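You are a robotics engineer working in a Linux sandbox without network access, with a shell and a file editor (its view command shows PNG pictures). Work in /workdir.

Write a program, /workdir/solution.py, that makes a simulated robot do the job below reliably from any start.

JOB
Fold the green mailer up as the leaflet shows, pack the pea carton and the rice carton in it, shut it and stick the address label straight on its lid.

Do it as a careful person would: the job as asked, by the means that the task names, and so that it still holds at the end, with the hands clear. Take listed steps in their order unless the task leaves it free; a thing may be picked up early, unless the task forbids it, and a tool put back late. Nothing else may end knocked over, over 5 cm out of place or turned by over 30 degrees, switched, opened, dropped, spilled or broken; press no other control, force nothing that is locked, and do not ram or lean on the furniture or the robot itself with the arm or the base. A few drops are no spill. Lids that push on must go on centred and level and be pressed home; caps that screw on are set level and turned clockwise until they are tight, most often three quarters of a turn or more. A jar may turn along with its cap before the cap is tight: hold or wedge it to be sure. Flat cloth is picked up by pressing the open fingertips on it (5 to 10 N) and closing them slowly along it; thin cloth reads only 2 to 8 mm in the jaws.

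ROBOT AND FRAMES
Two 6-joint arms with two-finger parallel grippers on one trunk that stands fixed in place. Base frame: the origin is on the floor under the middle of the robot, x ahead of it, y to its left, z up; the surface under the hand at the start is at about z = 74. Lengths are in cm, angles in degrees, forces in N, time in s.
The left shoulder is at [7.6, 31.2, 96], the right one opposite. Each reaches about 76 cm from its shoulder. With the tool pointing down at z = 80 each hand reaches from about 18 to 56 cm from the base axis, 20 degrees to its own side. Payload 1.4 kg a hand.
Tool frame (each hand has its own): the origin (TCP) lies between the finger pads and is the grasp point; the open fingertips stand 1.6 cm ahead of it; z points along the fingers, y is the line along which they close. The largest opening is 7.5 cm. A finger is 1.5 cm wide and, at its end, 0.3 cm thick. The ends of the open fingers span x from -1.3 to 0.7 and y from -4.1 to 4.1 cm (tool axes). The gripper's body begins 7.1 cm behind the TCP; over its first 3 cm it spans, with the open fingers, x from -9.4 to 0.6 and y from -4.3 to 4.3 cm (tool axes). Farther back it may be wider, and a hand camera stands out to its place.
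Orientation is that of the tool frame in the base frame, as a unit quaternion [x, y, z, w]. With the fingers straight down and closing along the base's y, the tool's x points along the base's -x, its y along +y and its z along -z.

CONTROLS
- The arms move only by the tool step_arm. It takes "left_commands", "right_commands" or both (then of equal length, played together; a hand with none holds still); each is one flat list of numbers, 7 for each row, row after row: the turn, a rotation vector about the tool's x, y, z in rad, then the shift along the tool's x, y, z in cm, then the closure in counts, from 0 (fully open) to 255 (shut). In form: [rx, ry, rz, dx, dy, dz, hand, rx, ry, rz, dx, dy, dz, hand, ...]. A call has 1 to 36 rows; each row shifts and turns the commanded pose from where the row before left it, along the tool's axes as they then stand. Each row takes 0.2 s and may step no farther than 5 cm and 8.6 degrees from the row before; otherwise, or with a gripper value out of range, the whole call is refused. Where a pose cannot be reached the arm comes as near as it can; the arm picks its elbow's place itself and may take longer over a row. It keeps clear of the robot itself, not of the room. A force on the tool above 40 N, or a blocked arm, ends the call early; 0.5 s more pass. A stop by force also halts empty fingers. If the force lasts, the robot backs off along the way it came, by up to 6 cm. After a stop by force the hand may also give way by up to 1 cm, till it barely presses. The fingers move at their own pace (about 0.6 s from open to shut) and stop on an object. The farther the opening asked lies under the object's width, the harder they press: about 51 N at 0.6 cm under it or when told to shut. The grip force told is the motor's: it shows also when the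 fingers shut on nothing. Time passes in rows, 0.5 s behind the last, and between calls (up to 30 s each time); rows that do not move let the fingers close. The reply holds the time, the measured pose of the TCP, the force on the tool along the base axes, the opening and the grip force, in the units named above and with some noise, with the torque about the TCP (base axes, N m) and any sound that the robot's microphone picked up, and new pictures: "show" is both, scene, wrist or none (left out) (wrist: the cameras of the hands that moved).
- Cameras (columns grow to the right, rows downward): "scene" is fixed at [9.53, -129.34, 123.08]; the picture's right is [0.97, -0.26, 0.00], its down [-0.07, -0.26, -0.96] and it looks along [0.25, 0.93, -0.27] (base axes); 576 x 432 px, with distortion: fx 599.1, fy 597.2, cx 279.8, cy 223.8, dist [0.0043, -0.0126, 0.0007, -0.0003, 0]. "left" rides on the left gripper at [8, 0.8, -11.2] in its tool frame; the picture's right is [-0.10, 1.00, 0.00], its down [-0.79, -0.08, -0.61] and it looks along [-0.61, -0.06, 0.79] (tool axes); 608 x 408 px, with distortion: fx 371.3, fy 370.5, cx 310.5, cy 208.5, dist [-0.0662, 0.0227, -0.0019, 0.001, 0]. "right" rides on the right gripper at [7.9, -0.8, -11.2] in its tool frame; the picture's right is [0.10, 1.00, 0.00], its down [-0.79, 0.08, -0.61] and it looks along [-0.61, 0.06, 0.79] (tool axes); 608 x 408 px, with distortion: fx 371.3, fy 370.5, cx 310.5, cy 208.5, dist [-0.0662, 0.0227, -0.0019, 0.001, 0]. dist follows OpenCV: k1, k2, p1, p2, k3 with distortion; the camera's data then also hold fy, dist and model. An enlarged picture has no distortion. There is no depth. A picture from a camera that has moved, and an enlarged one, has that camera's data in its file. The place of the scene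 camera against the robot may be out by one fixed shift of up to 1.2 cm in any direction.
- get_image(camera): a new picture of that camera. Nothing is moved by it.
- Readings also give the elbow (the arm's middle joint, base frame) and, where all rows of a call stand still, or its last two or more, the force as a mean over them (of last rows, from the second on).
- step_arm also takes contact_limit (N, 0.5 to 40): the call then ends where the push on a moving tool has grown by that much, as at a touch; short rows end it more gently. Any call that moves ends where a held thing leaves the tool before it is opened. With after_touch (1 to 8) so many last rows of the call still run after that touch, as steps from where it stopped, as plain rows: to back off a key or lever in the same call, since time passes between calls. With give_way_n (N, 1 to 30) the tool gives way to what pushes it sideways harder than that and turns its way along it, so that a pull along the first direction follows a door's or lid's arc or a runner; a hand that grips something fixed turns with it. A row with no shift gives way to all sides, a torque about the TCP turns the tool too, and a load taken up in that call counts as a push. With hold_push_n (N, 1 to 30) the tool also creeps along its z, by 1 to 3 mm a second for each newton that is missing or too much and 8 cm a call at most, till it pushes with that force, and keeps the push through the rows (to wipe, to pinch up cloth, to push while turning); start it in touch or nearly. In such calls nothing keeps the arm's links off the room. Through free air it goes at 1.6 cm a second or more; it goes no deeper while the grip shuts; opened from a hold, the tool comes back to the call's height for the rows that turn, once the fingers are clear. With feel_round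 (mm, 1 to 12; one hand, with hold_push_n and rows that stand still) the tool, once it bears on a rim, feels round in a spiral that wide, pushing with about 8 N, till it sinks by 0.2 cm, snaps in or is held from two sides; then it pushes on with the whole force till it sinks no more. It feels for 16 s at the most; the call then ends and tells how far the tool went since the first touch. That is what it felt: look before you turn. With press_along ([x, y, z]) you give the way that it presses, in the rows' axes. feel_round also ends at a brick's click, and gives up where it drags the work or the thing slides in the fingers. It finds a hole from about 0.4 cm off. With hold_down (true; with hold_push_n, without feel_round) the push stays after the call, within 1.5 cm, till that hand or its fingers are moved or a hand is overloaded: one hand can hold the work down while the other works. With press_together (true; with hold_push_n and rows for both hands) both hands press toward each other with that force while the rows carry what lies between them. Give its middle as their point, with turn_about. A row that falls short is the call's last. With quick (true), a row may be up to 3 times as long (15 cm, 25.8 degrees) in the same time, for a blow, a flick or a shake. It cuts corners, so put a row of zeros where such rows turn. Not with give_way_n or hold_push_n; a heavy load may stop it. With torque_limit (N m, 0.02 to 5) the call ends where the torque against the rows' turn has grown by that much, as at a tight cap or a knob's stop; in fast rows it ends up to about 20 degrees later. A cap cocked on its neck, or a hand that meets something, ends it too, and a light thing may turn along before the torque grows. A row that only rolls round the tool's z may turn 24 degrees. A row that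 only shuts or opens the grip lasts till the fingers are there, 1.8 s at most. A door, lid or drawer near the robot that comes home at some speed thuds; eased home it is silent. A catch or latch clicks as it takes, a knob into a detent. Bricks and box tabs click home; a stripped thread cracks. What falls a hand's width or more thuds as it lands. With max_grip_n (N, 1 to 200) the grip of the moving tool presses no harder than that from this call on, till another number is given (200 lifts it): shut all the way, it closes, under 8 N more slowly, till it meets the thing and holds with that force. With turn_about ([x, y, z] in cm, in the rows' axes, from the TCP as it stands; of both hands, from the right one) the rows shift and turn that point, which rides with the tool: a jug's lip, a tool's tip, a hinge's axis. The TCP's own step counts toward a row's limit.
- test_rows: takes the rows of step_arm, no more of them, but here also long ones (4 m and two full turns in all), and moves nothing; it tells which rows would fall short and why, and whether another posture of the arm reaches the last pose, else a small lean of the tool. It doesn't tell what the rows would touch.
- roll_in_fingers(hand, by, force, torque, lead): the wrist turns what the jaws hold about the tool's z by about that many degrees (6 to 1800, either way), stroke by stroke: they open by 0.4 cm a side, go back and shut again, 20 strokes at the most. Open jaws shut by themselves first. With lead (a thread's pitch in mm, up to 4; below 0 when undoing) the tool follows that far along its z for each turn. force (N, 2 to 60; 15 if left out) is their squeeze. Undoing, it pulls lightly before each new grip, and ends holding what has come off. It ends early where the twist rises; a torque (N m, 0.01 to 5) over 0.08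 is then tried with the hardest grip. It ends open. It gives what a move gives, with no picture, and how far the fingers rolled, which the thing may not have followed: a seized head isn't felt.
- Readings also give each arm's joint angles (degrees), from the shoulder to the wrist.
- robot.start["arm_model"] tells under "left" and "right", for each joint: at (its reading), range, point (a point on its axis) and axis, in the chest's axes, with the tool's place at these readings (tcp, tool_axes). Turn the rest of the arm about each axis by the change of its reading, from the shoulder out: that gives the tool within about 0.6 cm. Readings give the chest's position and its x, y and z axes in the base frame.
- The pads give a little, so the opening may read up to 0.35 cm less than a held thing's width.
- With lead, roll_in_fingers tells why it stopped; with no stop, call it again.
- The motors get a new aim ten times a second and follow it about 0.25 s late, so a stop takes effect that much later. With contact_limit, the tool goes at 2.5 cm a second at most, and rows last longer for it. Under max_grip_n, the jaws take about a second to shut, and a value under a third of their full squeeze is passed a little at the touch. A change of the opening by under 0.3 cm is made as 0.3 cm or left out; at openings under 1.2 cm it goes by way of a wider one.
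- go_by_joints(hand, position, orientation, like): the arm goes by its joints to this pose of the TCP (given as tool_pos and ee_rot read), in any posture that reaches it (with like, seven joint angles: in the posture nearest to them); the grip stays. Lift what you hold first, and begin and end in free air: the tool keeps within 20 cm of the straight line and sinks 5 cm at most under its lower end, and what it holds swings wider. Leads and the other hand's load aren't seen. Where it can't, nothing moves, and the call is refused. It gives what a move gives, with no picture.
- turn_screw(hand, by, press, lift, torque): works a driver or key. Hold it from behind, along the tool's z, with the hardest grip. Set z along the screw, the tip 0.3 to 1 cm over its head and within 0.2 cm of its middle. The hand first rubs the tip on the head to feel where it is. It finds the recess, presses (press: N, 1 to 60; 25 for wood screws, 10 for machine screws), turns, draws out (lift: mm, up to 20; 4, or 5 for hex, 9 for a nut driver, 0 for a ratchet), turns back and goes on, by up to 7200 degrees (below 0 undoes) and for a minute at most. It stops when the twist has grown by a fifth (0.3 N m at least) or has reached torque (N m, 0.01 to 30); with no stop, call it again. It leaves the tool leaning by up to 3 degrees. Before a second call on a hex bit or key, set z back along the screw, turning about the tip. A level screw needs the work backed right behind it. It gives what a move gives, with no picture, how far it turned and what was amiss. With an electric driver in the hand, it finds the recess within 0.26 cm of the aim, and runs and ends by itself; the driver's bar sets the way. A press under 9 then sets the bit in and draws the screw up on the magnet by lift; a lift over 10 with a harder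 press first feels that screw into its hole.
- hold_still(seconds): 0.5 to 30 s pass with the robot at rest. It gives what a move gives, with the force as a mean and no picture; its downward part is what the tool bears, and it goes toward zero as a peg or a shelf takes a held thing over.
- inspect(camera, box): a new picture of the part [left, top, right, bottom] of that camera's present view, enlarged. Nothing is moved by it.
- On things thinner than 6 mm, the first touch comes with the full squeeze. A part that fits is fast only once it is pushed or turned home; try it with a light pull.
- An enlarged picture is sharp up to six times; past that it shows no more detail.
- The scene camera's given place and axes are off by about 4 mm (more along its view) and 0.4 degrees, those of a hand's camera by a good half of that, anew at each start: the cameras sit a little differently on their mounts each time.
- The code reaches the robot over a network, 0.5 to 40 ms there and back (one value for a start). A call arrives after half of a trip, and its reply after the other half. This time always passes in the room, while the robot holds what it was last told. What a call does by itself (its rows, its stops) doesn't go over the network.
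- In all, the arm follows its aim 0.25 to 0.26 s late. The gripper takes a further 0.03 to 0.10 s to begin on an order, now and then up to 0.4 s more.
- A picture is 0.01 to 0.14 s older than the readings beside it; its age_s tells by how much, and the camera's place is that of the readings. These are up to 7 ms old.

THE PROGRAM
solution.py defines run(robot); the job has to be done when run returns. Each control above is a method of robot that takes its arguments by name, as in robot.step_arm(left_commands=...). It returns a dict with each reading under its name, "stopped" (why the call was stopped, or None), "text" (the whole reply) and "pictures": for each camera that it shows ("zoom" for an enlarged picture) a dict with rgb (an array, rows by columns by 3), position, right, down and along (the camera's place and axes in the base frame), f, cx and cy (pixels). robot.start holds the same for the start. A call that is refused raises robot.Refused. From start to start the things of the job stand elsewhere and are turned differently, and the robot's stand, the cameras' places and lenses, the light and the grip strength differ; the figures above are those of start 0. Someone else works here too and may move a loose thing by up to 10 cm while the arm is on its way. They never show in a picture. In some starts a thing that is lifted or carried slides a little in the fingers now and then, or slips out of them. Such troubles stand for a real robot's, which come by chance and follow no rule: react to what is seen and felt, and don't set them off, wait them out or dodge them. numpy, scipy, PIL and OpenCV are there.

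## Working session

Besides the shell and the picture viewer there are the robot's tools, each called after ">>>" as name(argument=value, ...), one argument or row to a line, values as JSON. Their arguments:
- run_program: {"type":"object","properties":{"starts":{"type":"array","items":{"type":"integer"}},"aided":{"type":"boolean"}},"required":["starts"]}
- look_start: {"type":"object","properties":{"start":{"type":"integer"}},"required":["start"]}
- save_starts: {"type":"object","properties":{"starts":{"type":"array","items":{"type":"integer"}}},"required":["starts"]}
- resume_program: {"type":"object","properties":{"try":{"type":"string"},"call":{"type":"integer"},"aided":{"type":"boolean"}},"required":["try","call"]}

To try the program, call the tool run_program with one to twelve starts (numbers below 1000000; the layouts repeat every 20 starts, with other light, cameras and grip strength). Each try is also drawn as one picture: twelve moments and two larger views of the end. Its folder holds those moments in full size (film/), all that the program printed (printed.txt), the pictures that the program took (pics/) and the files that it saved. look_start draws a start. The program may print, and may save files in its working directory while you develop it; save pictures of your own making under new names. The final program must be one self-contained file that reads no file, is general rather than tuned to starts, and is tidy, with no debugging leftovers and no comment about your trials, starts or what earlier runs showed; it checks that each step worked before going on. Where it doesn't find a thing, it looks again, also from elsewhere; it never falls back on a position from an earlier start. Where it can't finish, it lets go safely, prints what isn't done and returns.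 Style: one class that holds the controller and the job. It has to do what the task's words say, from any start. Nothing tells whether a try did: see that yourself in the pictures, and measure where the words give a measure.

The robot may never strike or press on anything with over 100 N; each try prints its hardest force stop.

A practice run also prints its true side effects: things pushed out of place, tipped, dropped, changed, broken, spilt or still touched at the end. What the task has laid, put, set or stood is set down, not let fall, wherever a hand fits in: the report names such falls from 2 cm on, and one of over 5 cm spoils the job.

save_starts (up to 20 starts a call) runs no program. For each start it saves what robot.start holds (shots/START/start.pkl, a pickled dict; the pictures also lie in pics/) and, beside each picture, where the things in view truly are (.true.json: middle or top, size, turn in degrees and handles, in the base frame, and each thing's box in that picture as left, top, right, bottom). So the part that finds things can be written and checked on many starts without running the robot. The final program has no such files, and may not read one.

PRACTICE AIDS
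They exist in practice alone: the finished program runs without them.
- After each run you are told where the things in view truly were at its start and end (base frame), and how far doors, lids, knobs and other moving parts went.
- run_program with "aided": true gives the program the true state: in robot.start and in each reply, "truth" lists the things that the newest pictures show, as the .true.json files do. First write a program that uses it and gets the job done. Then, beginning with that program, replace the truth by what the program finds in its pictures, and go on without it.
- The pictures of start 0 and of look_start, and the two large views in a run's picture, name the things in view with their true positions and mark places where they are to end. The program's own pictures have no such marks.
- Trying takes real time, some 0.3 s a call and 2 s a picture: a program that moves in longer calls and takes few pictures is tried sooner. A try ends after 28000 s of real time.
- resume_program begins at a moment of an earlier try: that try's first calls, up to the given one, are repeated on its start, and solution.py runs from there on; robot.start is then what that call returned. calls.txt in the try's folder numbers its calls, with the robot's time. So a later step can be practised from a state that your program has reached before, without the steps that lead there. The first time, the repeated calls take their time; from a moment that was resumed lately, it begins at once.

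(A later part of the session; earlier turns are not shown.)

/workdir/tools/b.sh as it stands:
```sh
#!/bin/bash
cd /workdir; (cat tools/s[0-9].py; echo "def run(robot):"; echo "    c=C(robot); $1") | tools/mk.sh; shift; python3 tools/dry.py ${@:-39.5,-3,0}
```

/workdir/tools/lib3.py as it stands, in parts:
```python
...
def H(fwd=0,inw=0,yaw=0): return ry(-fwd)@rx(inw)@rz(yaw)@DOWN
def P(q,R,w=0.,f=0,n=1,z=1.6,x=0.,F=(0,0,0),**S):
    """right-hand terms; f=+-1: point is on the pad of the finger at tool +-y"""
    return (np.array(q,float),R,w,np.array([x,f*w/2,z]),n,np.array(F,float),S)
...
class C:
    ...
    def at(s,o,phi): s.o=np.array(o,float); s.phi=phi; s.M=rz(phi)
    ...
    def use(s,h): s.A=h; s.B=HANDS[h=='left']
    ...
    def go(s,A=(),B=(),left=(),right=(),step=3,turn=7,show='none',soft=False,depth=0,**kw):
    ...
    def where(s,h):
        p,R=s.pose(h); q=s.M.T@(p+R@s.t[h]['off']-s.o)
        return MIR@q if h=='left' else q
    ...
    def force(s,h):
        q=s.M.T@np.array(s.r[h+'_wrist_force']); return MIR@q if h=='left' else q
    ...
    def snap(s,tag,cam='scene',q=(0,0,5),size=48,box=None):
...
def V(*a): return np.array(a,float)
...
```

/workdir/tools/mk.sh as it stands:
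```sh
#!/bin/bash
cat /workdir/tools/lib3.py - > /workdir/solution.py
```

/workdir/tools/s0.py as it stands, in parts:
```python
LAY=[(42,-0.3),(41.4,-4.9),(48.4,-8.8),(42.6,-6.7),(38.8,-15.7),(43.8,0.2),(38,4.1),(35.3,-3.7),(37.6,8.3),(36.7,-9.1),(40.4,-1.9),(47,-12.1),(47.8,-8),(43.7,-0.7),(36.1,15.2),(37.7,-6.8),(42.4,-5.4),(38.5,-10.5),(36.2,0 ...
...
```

View /workdir/runs/061_start16/sheet0.png

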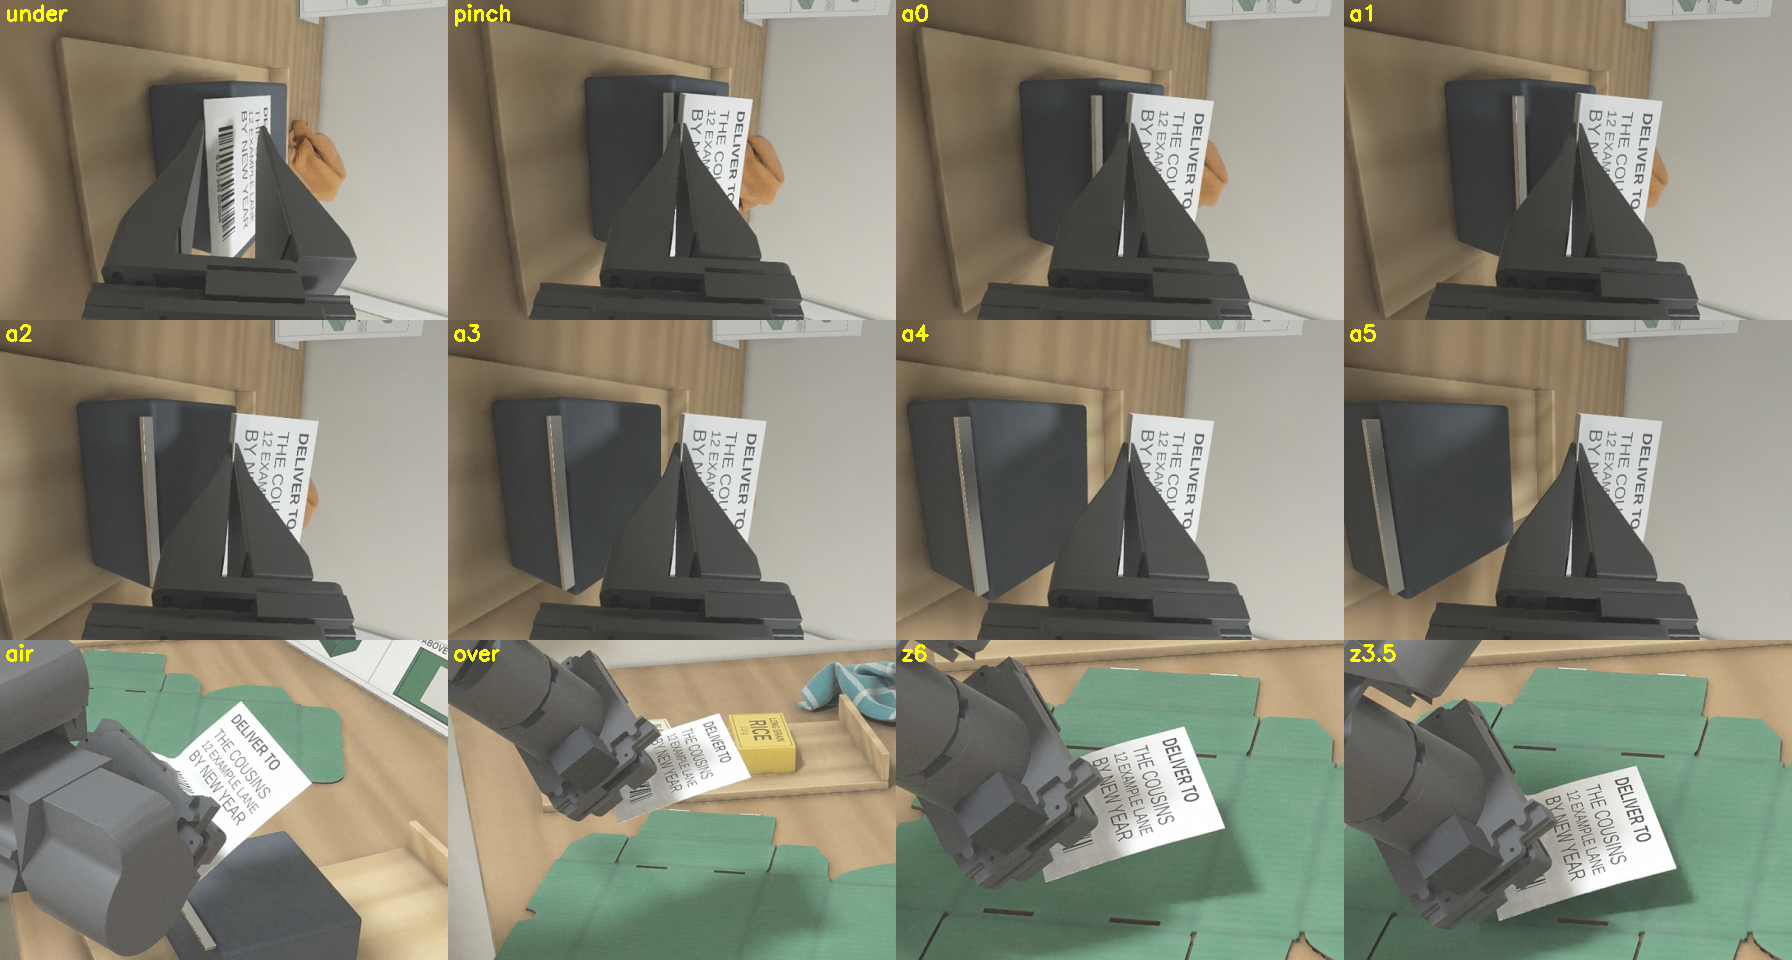

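```bash
cd /workdir; grep -v "^\[" runs/061_start1/printed.txt | head -18 | cut -c1-100; grep -v "^\[" runs/061_start15/printed.txt | head -4 | cut -c1-100; python3 - <<'E'
import cv2,numpy as np,glob
ims=[]
for s,ks in ((16,(0,1)),(1,(0,1)),(15,(0,1))):
    f=sorted(glob.glob(f'/workdir/runs/061_start{s}/pics/*right.png')); f=[x for x in f if '000_' not in x]
    for k in ks:
        im=cv2.imread(f[k])[20:290,170:470]; ims.append((255*(cv2.resize(im,None,fx=1.8,fy=1.8,interpolation=cv2.INTER_CUBIC)/255.).clip(0,1)**0.7).astype('u1'))
cv2.imwrite('/tmp/b.png',np.vstack([np.hstack(ims[0::2]),np.hstack(ims[1::2])]))
E
```

```text
under R[-3.6  0.1 -1.2] F[-2 -2  0] w3.01 t[60 24]
     [0. 0. 0.] 0.0 0 [82.3, 82.5]
pinch R[-2.7  0.1  0.1] F[-2 -3  0] w0.03 t[60 24]
     [0.  0.  0.7] 0.0 0 [82.3, 83.9]
a0 R[-2.6  0.1  0.2] F[ 0 -2 -7] w0.03 t[58 24]
     [0.  0.  0.7] 0.0 0 [82.3, 83.9]
a1 R[-2.6  0.1  0.3] F[-5 -2 -6] w0.03 t[55 24]
     [0.  0.  0.8] 0.0 0 [82.3, 84.1]
a2 R[-2.   0.1  0.9] F[-6  0 -8] w0.03 t[53 24]
     [0.5 0.  1.3] 0.0 3 [82.7, 84.8]
a3 R[-0.4  0.   2.5] F[-8  5 -6] w0.03 t[53 24]
     [ 1.9 -0.   2.5] 0.0 13 [83.3, 86.5]
a4 R[1.3 0.  3.9] F[-4 -2 -7] w0.03 t[52 24]
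     [ 3.5 -0.   3.4] 0.0 22 [83.7, 87.8]
a5 R[2.5 0.  4.7] F[ -1   0 -12] w0.03 t[52 24]
     [ 4.7 -0.   3.8] 0.0 28 [83.9, 88.6]
{'name': 'address label', 'centre': [40.7, -13.2, 87.5], 'size': [10.0, 9.2, 0.0], 'yaw': -114.0, 't
STOP stopped in row 3 (right hand): the force on the tool passed its limit  {'right': array([0.5, 0.
under R[-3.5 -0.2 -1. ] F[-3  3  1] w3.00 t[30 24]
     [0.  0.  0.3] 0.0 0 [82.3, 83.0]
pinch R[-2.  -0.2  0.8] F[ 2 -3 -1] w0.03 t[32 24]
     [0.  0.1 1.3] 0.0 0 [82.3, 85.1]
```

View /tmp/b.png

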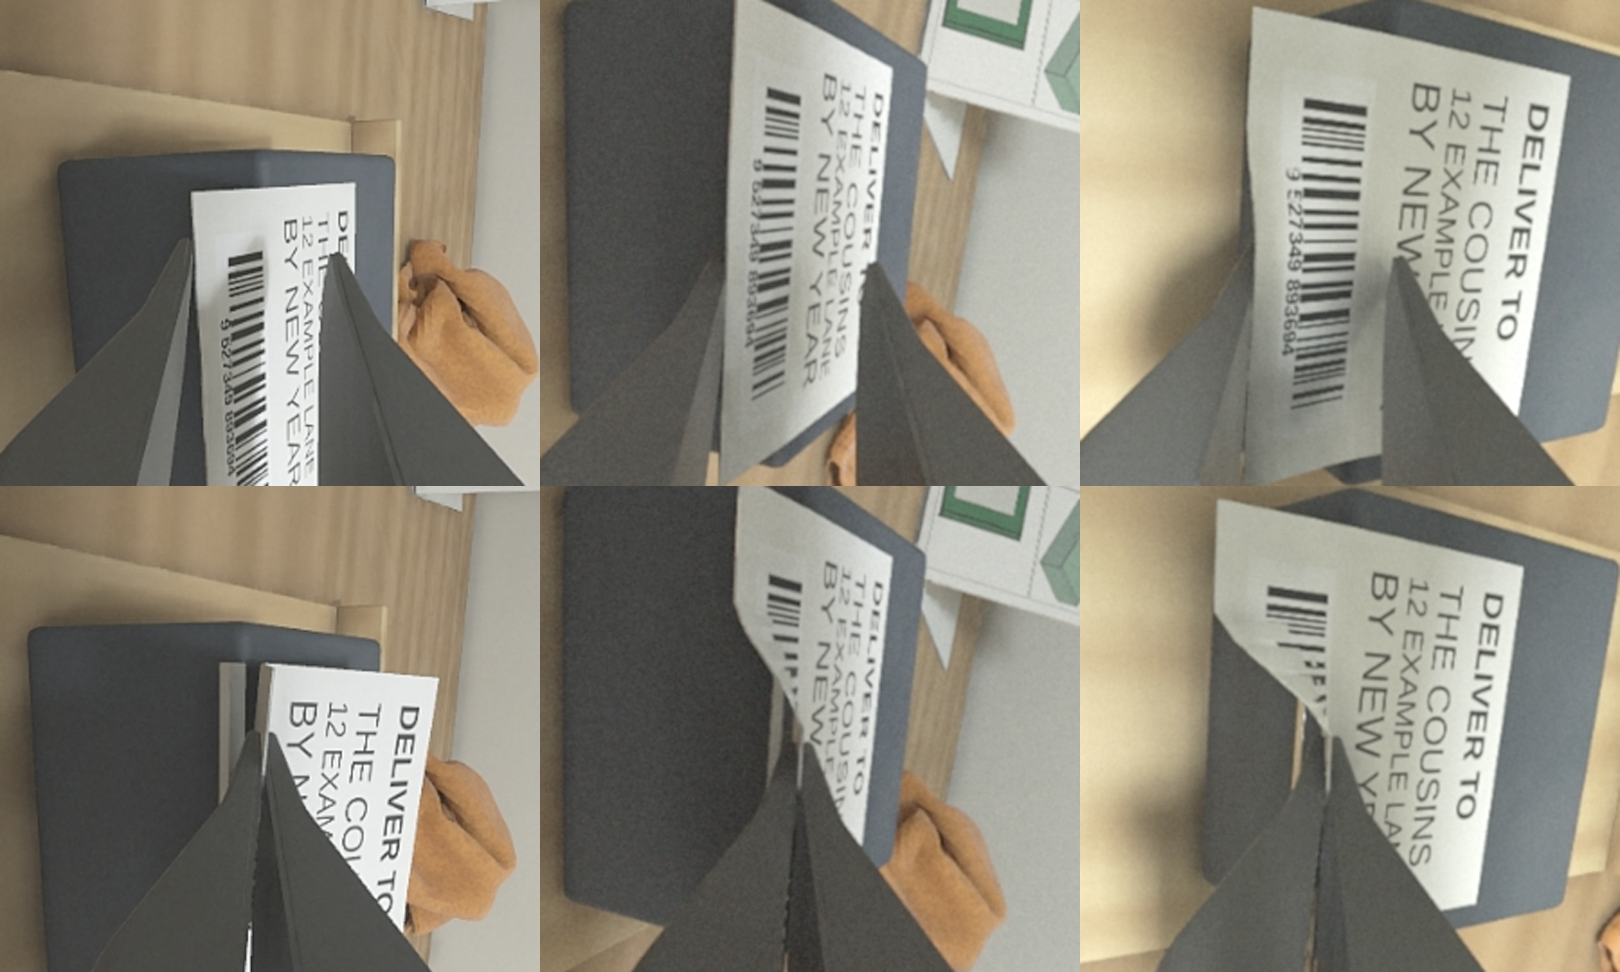

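```bash
cd /workdir; cat > tools/s9.py <<'E'
def labx(c):
    k=np.argmin(np.linalg.norm(np.array(LAY)-c.o[:2],axis=1)); c.use('right'); t=c.T['address label']; c.at(t['centre'],t['yaw']+90); o0=V(*t['centre'])
    R=H(60,16,-90)
    def log(tag):
        c.snap(tag,cam='right',box=(170,50,470,265)); l=c.T['address label']; print('    ',c.where(c.A),np.round(c.force(c.A)),c.r['right_width'],'|',c.M.T@(l['centre']-o0),l['yaw']-t['yaw'],l.get('tilt'),l.get('foot_top_z')); return l
    c.go(A=[P((-8,0,9),R,3,-1),P((-7.5,0,-0.6),R,3,-1)])
    if k==3:
        for v in (4.2,2.2,0,-2.2,-4.2):
            c.go(A=[P((-7,v,-1.5),R,5,-1),P((-3.6,v,-1.5),R,5,-1,n=3),P((-3.6,v,1.0),R,5,-1,n=4)]); log(f'poke{v}'); c.go(A=[P((-6.5,v,0),R,5,-1,n=3)])
    for v,u in {1:((0,-2.2),(0,-1.7),(0,-1.2),(3.8,-2.6)),17:((3.8,-3.4),(-3.8,-3.4),(3.8,-2.6),(3.8,-2))}.get(k,((2.2,-3.2),(-3.8,-2.6),(3.8,-2.6),(3.8,-2))):
        c.go(A=[P((-7,v,-0.6),R,3,-1),P((u-0.8,v,-1.0),R,3,-1,n=4),P((u-0.4,v,-0.3),R,1.5,-1,n=3),P((u,v,0.4),R,0,n=4),P((u,v,0.4),R,0,n=2)]); log(f'pinch {v} {u}')
        c.go(A=[P((u+0.5,v,3.2),R,n=4)],soft=True); l=log('pull')
        if c.where(c.A)[2]>2.5: break
        c.go(A=[P((u,v,0.6),R,n=3),P((u,v,0.6),R,3,n=4),P((-7,v,0.6),R,3,n=3)])
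    c.go(A=[P((u,v,5),R,n=4)],soft=True); log('end')
E
tools/b.sh "labx(c)" 41.4,-4.9,0 2>&1 | grep -v "^ *\[\|^{" | cut -c1-200 | tail -5
```

```text
== 41.4,-4.9,0
-- pinch 0 -2.2      [-2.2  0.   0.4] [-1.  0.  1.] 0.26 | [0. 0. 0.] 0 None None
-- pull      [-1.7 -0.   3.2] [-1.  0.  1.] 0.26 | [0. 0. 0.] 0 None None
-- end      [-2.2 -0.   5. ] [-1.  0.  1.] 0.26 | [0. 0. 0.] 0 None None
t 10
```

>>> run_program(
  starts=[1,3,17],
  aided=true,
)

```text
start 1: the program ran to its end; ended at 46 s after 26 calls; force stops 0; side effects: none; picture: runs/062_start1/film.png
truly, at the start (base frame, cm): green mailer middle [41.4, -4.9, 74.1], turned -72.0 degrees; pea carton middle [39.9, 32.5, 76.3], turned -87.0 degrees; green mailer inside top [41.7, -4.8, 74.3], turned -72.0 degrees; rice carton middle [50.9, 32.5, 76.3], turned -94.0 degrees; address label middle [38.3, -44.3, 82.4], turned -71.0 degrees; green mailer left inner wall middle [35.7, 13.2, 74.1], turned to 0.0 degrees (shut 90.0, open 0.0); green mailer front wall middle [33.0, -7.5, 74.1], turned to 0.0 degrees (shut 90.0, open 0.0); green mailer left wall top middle [36.5, 10.4, 74.1], turned to 0.0 degrees (shut 90.0, open 0.0); green mailer left outer wall middle [37.4, 7.5, 74.1], turned to 0.0 degrees (shut 90.0, open 0.0); green mailer left front ear middle [29.3, 4.6, 74.1], turned to -0.0 degrees (shut 90.0, open 0.0); green mailer right front ear middle [36.9, -19.6, 74.1], turned to -0.0 degrees (shut 90.0, open 0.0); green mailer left back ear middle [45.8, 9.9, 74.1], turned to 0.0 degrees (shut 90.0, open 0.0); green mailer right outer wall middle [45.3, -17.3, 74.1], turned to 0.0 degrees (shut 90.0, open 0.0); green mailer right wall top middle [46.2, -20.1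, 74.1], turned to 0.0 degrees (shut 90.0, open 0.0); green mailer right inner wall middle [47.1, -22.9, 74.1], turned to 0.0 degrees (shut 90.0, open 0.0); green mailer back wall middle [49.8, -2.2, 74.1], turned to -0.0 degrees (shut 90.0, open 0.0)
truly, at the end (base frame, cm): green mailer middle [41.4, -4.9, 74.1], turned -72.0 degrees; pea carton middle [39.9, 32.5, 76.3], turned -87.0 degrees; green mailer inside top [41.7, -4.8, 74.3], turned -72.0 degrees; rice carton middle [50.9, 32.5, 76.3], turned -94.0 degrees; address label middle [38.4, -44.4, 82.4], turned -71.0 degrees; label feeder middle [41.9, -43.1, 78.6], turned -71.0 degrees; parcel label board middle [46.5, -41.5, 75.9], turned -71.0 degrees; green mailer left inner wall middle [35.7, 13.2, 74.1], turned to 0.0 degrees (shut 90.0, open 0.0); green mailer left wall top middle [36.5, 10.4, 74.1], turned to 0.0 degrees (shut 90.0, open 0.0); green mailer left outer wall middle [37.4, 7.5, 74.1], turned to 0.0 degrees (shut 90.0, open 0.0); green mailer left front ear middle [29.3, 4.6, 74.1], turned to -0.0 degrees (shut 90.0, open 0.0); green mailer left back ear middle [45.8, 9.9, 74.1], turned to 0.0 degrees (shut 90.0, open 0.0); green mailer right front ear middle [36.9, -19.6, 74.1], turned to -0.0 degrees (shut 90.0, open 0.0); green mailer right inner wall middle [47.1, -22.9, 74.1], turned to 0.0 degrees (shut 90.0, open 0.0); green mailer right wall top middle [46.2, -20.1, 74.1], turned to 0.0 degrees (shut 90.0, open 0.0); green mailer front wall middle [33.0, -7.5, 74.1], turned to 0.0 degrees (shut 90.0, open 0.0)
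truly, parts that move: green mailer left inner wall turns from 90 (shut) to 0 (open) degrees: 0 at the start, 0 to 0 on the way, 0 at the end; green mailer front wall turns from 90 (shut) to 0 (open) degrees: 0 at the start, 0 to 0 on the way, 0 at the end; green mailer left wall top turns from 90 (shut) to 0 (open) degrees: 0 at the start, 0 to 0 on the way, 0 at the end; green mailer left outer wall turns from 90 (shut) to 0 (open) degrees: 0 at the start, 0 to 0 on the way, 0 at the end; green mailer left front ear turns from 90 (shut) to 0 (open) degrees: -0 at the start, -0 to -0 on the way, -0 at the end; green mailer right front ear turns from 90 (shut) to 0 (open) degrees: -0 at the start, -0 to -0 on the way, -0 at the end; green mailer left back ear turns from 90 (shut) to 0 (open) degrees: 0 at the start, 0 to 0 on the way, 0 at the end; green mailer right outer wall turns from 90 (shut) to 0 (open) degrees: 0 at the start, 0 to 0 on the way, 0 at the end
[6] pinch 0 -2.2  | 41.4 -4.9 18.0 
     [-2.4 -0.  -0.1] [-2. -3.  1.] 0.03 | [0.  0.  0.7] 0.0 0 [82.3, 83.9]
[8] pull  | 41.4 -4.9 18.0 
     [-2.5 -0.1  0.2] [ 2. -1. -9.] 0.03 | [0.  0.1 0.8] 0.0 0 [82.3, 84.1]
[11] pinch 0 -1.7  | 41.4 -4.9 18.0 
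     [-2.2  0.  -0.6] [-1. -2.  1.] 0.49 | [0.  0.  0.4] 0.0 0 [82.3, 83.4]
[13] pull  | 41.4 -4.9 18.0 
     [-2.2  0.   0. ] [  0.  -1. -12.] 0.03 | [0.  0.  0.8] 0.0 0 [82.3, 84.1]
[16] pinch 0 -1.2  | 41.4 -4.9 18.0 
     [-1.7  0.1 -0.8] [-3. -1.  0.] 0.66 | [ 0.1 -0.   0.4] 0.0 0 [82.3, 83.4]
[18] pull  | 41.4 -4.9 18.0 
     [-1.7  0.  -0.4] [  1.  -0. -15.] 0.66 | [0.2 0.  0.8] 0.0 1 [82.5, 83.9]
[21] pinch 3.8 -2.6  | 41.4 -4.9 18.0 
     [-2.7  3.8 -0. ] [-2. -3. -0.] 0.03 | [ 0.3 -0.1  0.7] 0.0 0 [82.3, 83.9]
[23] pull  | 41.4 -4.9 18.0 
     [-2.7  3.7  0.3] [  2.  -5. -10.] 0.03 | [ 0.3 -0.1  0.8] 0.0 0 [82.3, 84.2]
[26] end  | 41.4 -4.9 18.0 
     [-2.5  3.6  4.8] [-2. -3. -2.] 0.0 | [ 0.1 -0.1  0. ] 0.0 0 [82.3, 82.5]

start 3: the program ran to its end; ended at 39 s after 30 calls; force stops 0; side effects: parcel label is still touched; picture: runs/062_start3/film.png
truly, at the start (base frame, cm): green mailer middle [42.6, -6.7, 74.1], turned -88.0 degrees; pea carton middle [46.2, 39.7, 76.3], turned -172.0 degrees; green mailer inside top [43.0, -6.6, 74.3], turned -88.0 degrees; rice carton middle [47.1, 28.8, 76.3], turned -179.0 degrees; address label middle [44.4, -45.5, 82.4], turned -83.0 degrees; green mailer right front ear middle [34.4, -19.7, 74.1], turned to -0.0 degrees (shut 90.0, open 0.0); green mailer right outer wall middle [43.1, -19.7, 74.1], turned to 0.0 degrees (shut 90.0, open 0.0); green mailer right wall top middle [43.2, -22.6, 74.1], turned to 0.0 degrees (shut 90.0, open 0.0); green mailer right inner wall middle [43.3, -25.6, 74.1], turned to 0.0 degrees (shut 90.0, open 0.0); green mailer front wall middle [33.8, -7.0, 74.1], turned to 0.0 degrees (shut 90.0, open 0.0); green mailer left front ear middle [33.4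, 5.7, 74.1], turned to -0.0 degrees (shut 90.0, open 0.0); green mailer right back ear middle [51.7, -19.0, 74.1], turned to 0.0 degrees (shut 90.0, open 0.0); green mailer left inner wall middle [41.8, 12.2, 74.1], turned to 0.0 degrees (shut 90.0, open 0.0); green mailer left wall top middle [41.9, 9.3, 74.1], turned to 0.0 degrees (shut 90.0, open 0.0); green mailer left outer wall middle [42.1, 6.3, 74.1], turned to 0.0 degrees (shut 90.0, open 0.0); green mailer back wall middle [51.4, -6.3, 74.1], turned to -0.0 degrees (shut 90.0, open 0.0)
truly, at the end (base frame, cm): green mailer middle [42.6, -6.7, 74.1], turned -88.0 degrees; pea carton middle [46.2, 39.7, 76.3], turned -172.0 degrees; green mailer inside top [43.0, -6.6, 74.3], turned -88.0 degrees; rice carton middle [47.1, 28.8, 76.3], turned -179.0 degrees; address label middle [43.5, -45.3, 85.3], turned -80.0 degrees; label feeder middle [48.1, -45.0, 78.6], turned -83.0 degrees; parcel label board middle [52.9, -44.4, 75.9], turned -83.0 degrees; green mailer left front ear middle [33.4, 5.7, 74.1], turned to -0.0 degrees (shut 90.0, open 0.0); green mailer right inner wall middle [43.3, -25.6, 74.1], turned to 0.0 degrees (shut 90.0, open 0.0); green mailer left inner wall middle [41.8, 12.2, 74.1], turned to 0.0 degrees (shut 90.0, open 0.0); green mailer left wall top middle [41.9, 9.3, 74.1], turned to 0.0 degrees (shut 90.0, open 0.0); green mailer left outer wall middle [42.1, 6.3, 74.1], turned to 0.0 degrees (shut 90.0, open 0.0); green mailer right wall top middle [43.2, -22.6, 74.1], turned to 0.0 degrees (shut 90.0, open 0.0); green mailer right outer wall middle [43.1, -19.7, 74.1], turned to 0.0 degrees (shut 90.0, open 0.0); green mailer right front ear middle [34.4, -19.7, 74.1],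 turned to -0.0 degrees (shut 90.0, open 0.0); green mailer left back ear middle [50.7, 6.4, 74.1], turned to 0.0 degrees (shut 90.0, open 0.0)
truly, parts that move: green mailer right front ear turns from 90 (shut) to 0 (open) degrees: -0 at the start, -0 to -0 on the way, -0 at the end; green mailer right outer wall turns from 90 (shut) to 0 (open) degrees: 0 at the start, 0 to 0 on the way, 0 at the end; green mailer right wall top turns from 90 (shut) to 0 (open) degrees: 0 at the start, 0 to 0 on the way, 0 at the end; green mailer right inner wall turns from 90 (shut) to 0 (open) degrees: 0 at the start, 0 to 0 on the way, 0 at the end; green mailer front wall turns from 90 (shut) to 0 (open) degrees: 0 at the start, 0 to 0 on the way, 0 at the end; green mailer left front ear turns from 90 (shut) to 0 (open) degrees: -0 at the start, -0 to -0 on the way, -0 at the end; green mailer right back ear turns from 90 (shut) to 0 (open) degrees: 0 at the start, 0 to 0 on the way, 0 at the end; green mailer left inner wall turns from 90 (shut) to 0 (open) degrees: 0 at the start, 0 to 0 on the way, 0 at the end
[6] poke4.2  | 42.6 -6.7 2.0 
     [-3.4  4.1  1.1] [ 1.  1. -2.] 4.97 | [ 0.2 -0.   0.8] 0.0 0 [82.3, 84.1]
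[9] poke2.2  | 42.6 -6.7 2.0 
     [-3.4  2.1  1.1] [ 0.  0. -3.] 4.97 | [ 0.2 -0.   0.8] 0.0 0 [82.3, 84.0]
[12] poke0  | 42.6 -6.7 2.0 
     [-3.6  0.   1.1] [ 0. -2. -4.] 4.97 | [0.  0.1 0.7] 0.0 0 [82.3, 83.9]
[15] poke-2.2  | 42.6 -6.7 2.0 
     [-3.6 -2.2  1. ] [-1.  3. -1.] 4.97 | [0.  0.1 0.6] 0.0 0 [82.3, 83.8]
[18] poke-4.2  | 42.6 -6.7 2.0 
     [-3.6 -4.1  1. ] [-0.  0. -3.] 4.97 | [0.  0.1 0.6] 0.0 0 [82.3, 83.7]
[21] pinch 2.2 -3.2  | 42.6 -6.7 2.0 
     [-3.   2.1  0.8] [-0.  1.  1.] 0.02 | [0.2 0.1 0.7] 0.0 0 [82.3, 83.9]
[23] pull  | 42.6 -6.7 2.0 
     [-3.   2.   1.1] [  4.  -2. -10.] 0.02 | [0.2 0.1 0.8] 0.0 0 [82.3, 84.2]
[26] pinch -3.8 -2.6  | 42.6 -6.7 2.0 
     [-2.4 -4.   0.6] [-0.  2.  1.] 0.0 | [0.  0.1 0.7] 0.0 0 [82.3, 84.0]
[28] pull  | 42.6 -6.7 2.0 
     [-2.4 -3.8  2.5] [-0.  1. -3.] 0.0 | [-0.1  0.4  1.8] 1.0 18 [82.4, 86.0]
[30] end  | 42.6 -6.7 2.0 
     [-2.7 -3.9  4.8] [ 0.  0. -1.] 0.0 | [-0.9  0.3  2.9] 3.0 37 [82.4, 88.2]

start 17: the program ran to its end; ended at 65 s after 26 calls; force stops 0; side effects: none; picture: runs/062_start17/film.png
truly, at the start (base frame, cm): green mailer middle [38.5, -10.5, 74.1], turned -77.0 degrees; pea carton middle [37.9, 25.3, 76.3], turned -81.0 degrees; green mailer inside top [38.9, -10.4, 74.3], turned -77.0 degrees; rice carton middle [48.9, 26.4, 76.3], turned -88.0 degrees; address label middle [38.2, -43.4, 82.4], turned -81.0 degrees; green mailer left inner wall middle [34.2, 8.0, 74.1], turned to 0.0 degrees (shut 90.0, open 0.0); green mailer left wall top middle [34.9, 5.1, 74.1], turned to 0.0 degrees (shut 90.0, open 0.0); green mailer left outer wall middle [35.6, 2.2, 74.1], turned to 0.0 degrees (shut 90.0, open 0.0); green mailer left front ear middle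 [27.2, 0.0, 74.1], turned to -0.0 degrees (shut 90.0, open 0.0); green mailer left back ear middle [44.1, 3.9, 74.1], turned to 0.0 degrees (shut 90.0, open 0.0); green mailer front wall middle [29.9, -12.4, 74.1], turned to 0.0 degrees (shut 90.0, open 0.0); green mailer right front ear middle [32.9, -24.8, 74.1], turned to -0.0 degrees (shut 90.0, open 0.0); parcel goods board middle [43.4, 25.8, 75.9], turned -84.0 degrees; green mailer left lid wing middle [53.2, 4.3, 74.1], turned to 0.0 degrees (shut 90.0, open 0.0); green mailer right outer wall middle [41.4, -23.1, 74.1], turned to 0.0 degrees (shut 90.0, open 0.0); green mailer back wall middle [47.1, -8.5, 74.1], turned to -0.0 degrees (shut 90.0, open 0.0)
truly, at the end (base frame, cm): green mailer middle [38.5, -10.5, 74.1], turned -77.0 degrees; pea carton middle [37.9, 25.3, 76.3], turned -81.0 degrees; green mailer inside top [38.9, -10.4, 74.3], turned -77.0 degrees; rice carton middle [48.9, 26.4, 76.3], turned -88.0 degrees; address label middle [38.3, -43.6, 82.4], turned -80.0 degrees; label feeder middle [42.0, -43.0, 78.6], turned -80.0 degrees; parcel label board middle [46.8, -42.0, 75.9], turned -81.0 degrees; green mailer right inner wall middle [42.7, -28.9, 74.1], turned to 0.0 degrees (shut 90.0, open 0.0); green mailer right front ear middle [32.9, -24.8, 74.1], turned to -0.0 degrees (shut 90.0, open 0.0); green mailer right wall top middle [42.1, -26.0, 74.1], turned to 0.0 degrees (shut 90.0, open 0.0); green mailer right outer wall middle [41.4, -23.1, 74.1], turned to 0.0 degrees (shut 90.0, open 0.0); green mailer left inner wall middle [34.2, 8.0, 74.1], turned to 0.0 degrees (shut 90.0, open 0.0); green mailer left wall top middle [34.9, 5.1, 74.1], turned to 0.0 degrees (shut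 90.0, open 0.0); green mailer left outer wall middle [35.6, 2.2, 74.1], turned to 0.0 degrees (shut 90.0, open 0.0); green mailer left front ear middle [27.2, 0.0, 74.1], turned to -0.0 degrees (shut 90.0, open 0.0); green mailer left back ear middle [44.1, 3.9, 74.1], turned to 0.0 degrees (shut 90.0, open 0.0)
truly, parts that move: green mailer left inner wall turns from 90 (shut) to 0 (open) degrees: 0 at the start, 0 to 0 on the way, 0 at the end; green mailer left wall top turns from 90 (shut) to 0 (open) degrees: 0 at the start, 0 to 0 on the way, 0 at the end; green mailer left outer wall turns from 90 (shut) to 0 (open) degrees: 0 at the start, 0 to 0 on the way, 0 at the end; green mailer left front ear turns from 90 (shut) to 0 (open) degrees: -0 at the start, -0 to -0 on the way, -0 at the end; green mailer left back ear turns from 90 (shut) to 0 (open) degrees: 0 at the start, 0 to 0 on the way, 0 at the end; green mailer front wall turns from 90 (shut) to 0 (open) degrees: 0 at the start, 0 to 0 on the way, 0 at the end; green mailer right front ear turns from 90 (shut) to 0 (open) degrees: -0 at the start, -0 to -0 on the way, -0 at the end; green mailer left lid wing turns from 90 (shut) to 0 (open) degrees: 0 at the start, 0 to 0 on the way, 0 at the end
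[6] pinch 3.8 -3.4  | 38.5 -10.5 13.0 
     [-3.5  4.   0.2] [-1.  1.  1.] 0.58 | [ 0.1 -0.   0.5] 0.0 0 [82.3, 83.4]
[8] pull  | 38.5 -10.5 13.0 
     [-3.7  3.8  0.6] [  2.   1. -12.] 0.58 | [-0.  -0.2  0.6] 1.0 0 [82.3, 83.7]
[11] pinch -3.8 -3.4  | 38.5 -10.5 13.0 
     [-3.5 -3.7 -0. ] [-2. -0.  0.] 0.58 | [-0.1 -0.2  0.5] 1.0 0 [82.4, 83.4]
[13] pull  | 38.5 -10.5 13.0 
     [-3.5 -3.7  0.4] [  1.   0. -12.] 0.61 | [-0.  -0.2  0.6] 1.0 0 [82.4, 83.6]
[16] pinch 3.8 -2.6  | 38.5 -10.5 13.0 
     [-2.8  4.1  0.1] [-1.  0. -0.] 0.9 | [-0.  -0.2  0.5] 1.0 0 [82.4, 83.4]
[18] pull  | 38.5 -10.5 13.0 
     [-3.2  4.2  0.6] [ -1.  -0. -11.] 0.48 | [ 0.1 -0.2  0.7] 1.0 0 [82.4, 83.8]
[21] pinch 3.8 -2  | 38.5 -10.5 13.0 
     [-2.4  4.3  0.2] [-4.  2.  1.] 0.9 | [ 0.2 -0.   0.5] 0.0 0 [82.4, 83.4]
[23] pull  | 38.5 -10.5 13.0 
     [-1.7  3.9  1.8] [  2.   0. -10.] 0.67 | [ 1.3 -0.3  1.6] 1.0 8 [83.0, 85.0]
[26] end  | 38.5 -10.5 13.0 
     [-1.9  3.6  5.1] [-0. -2. -3.] 0.0 | [ 0.1 -0.2  0. ] 1.0 0 [82.3, 82.5]
```

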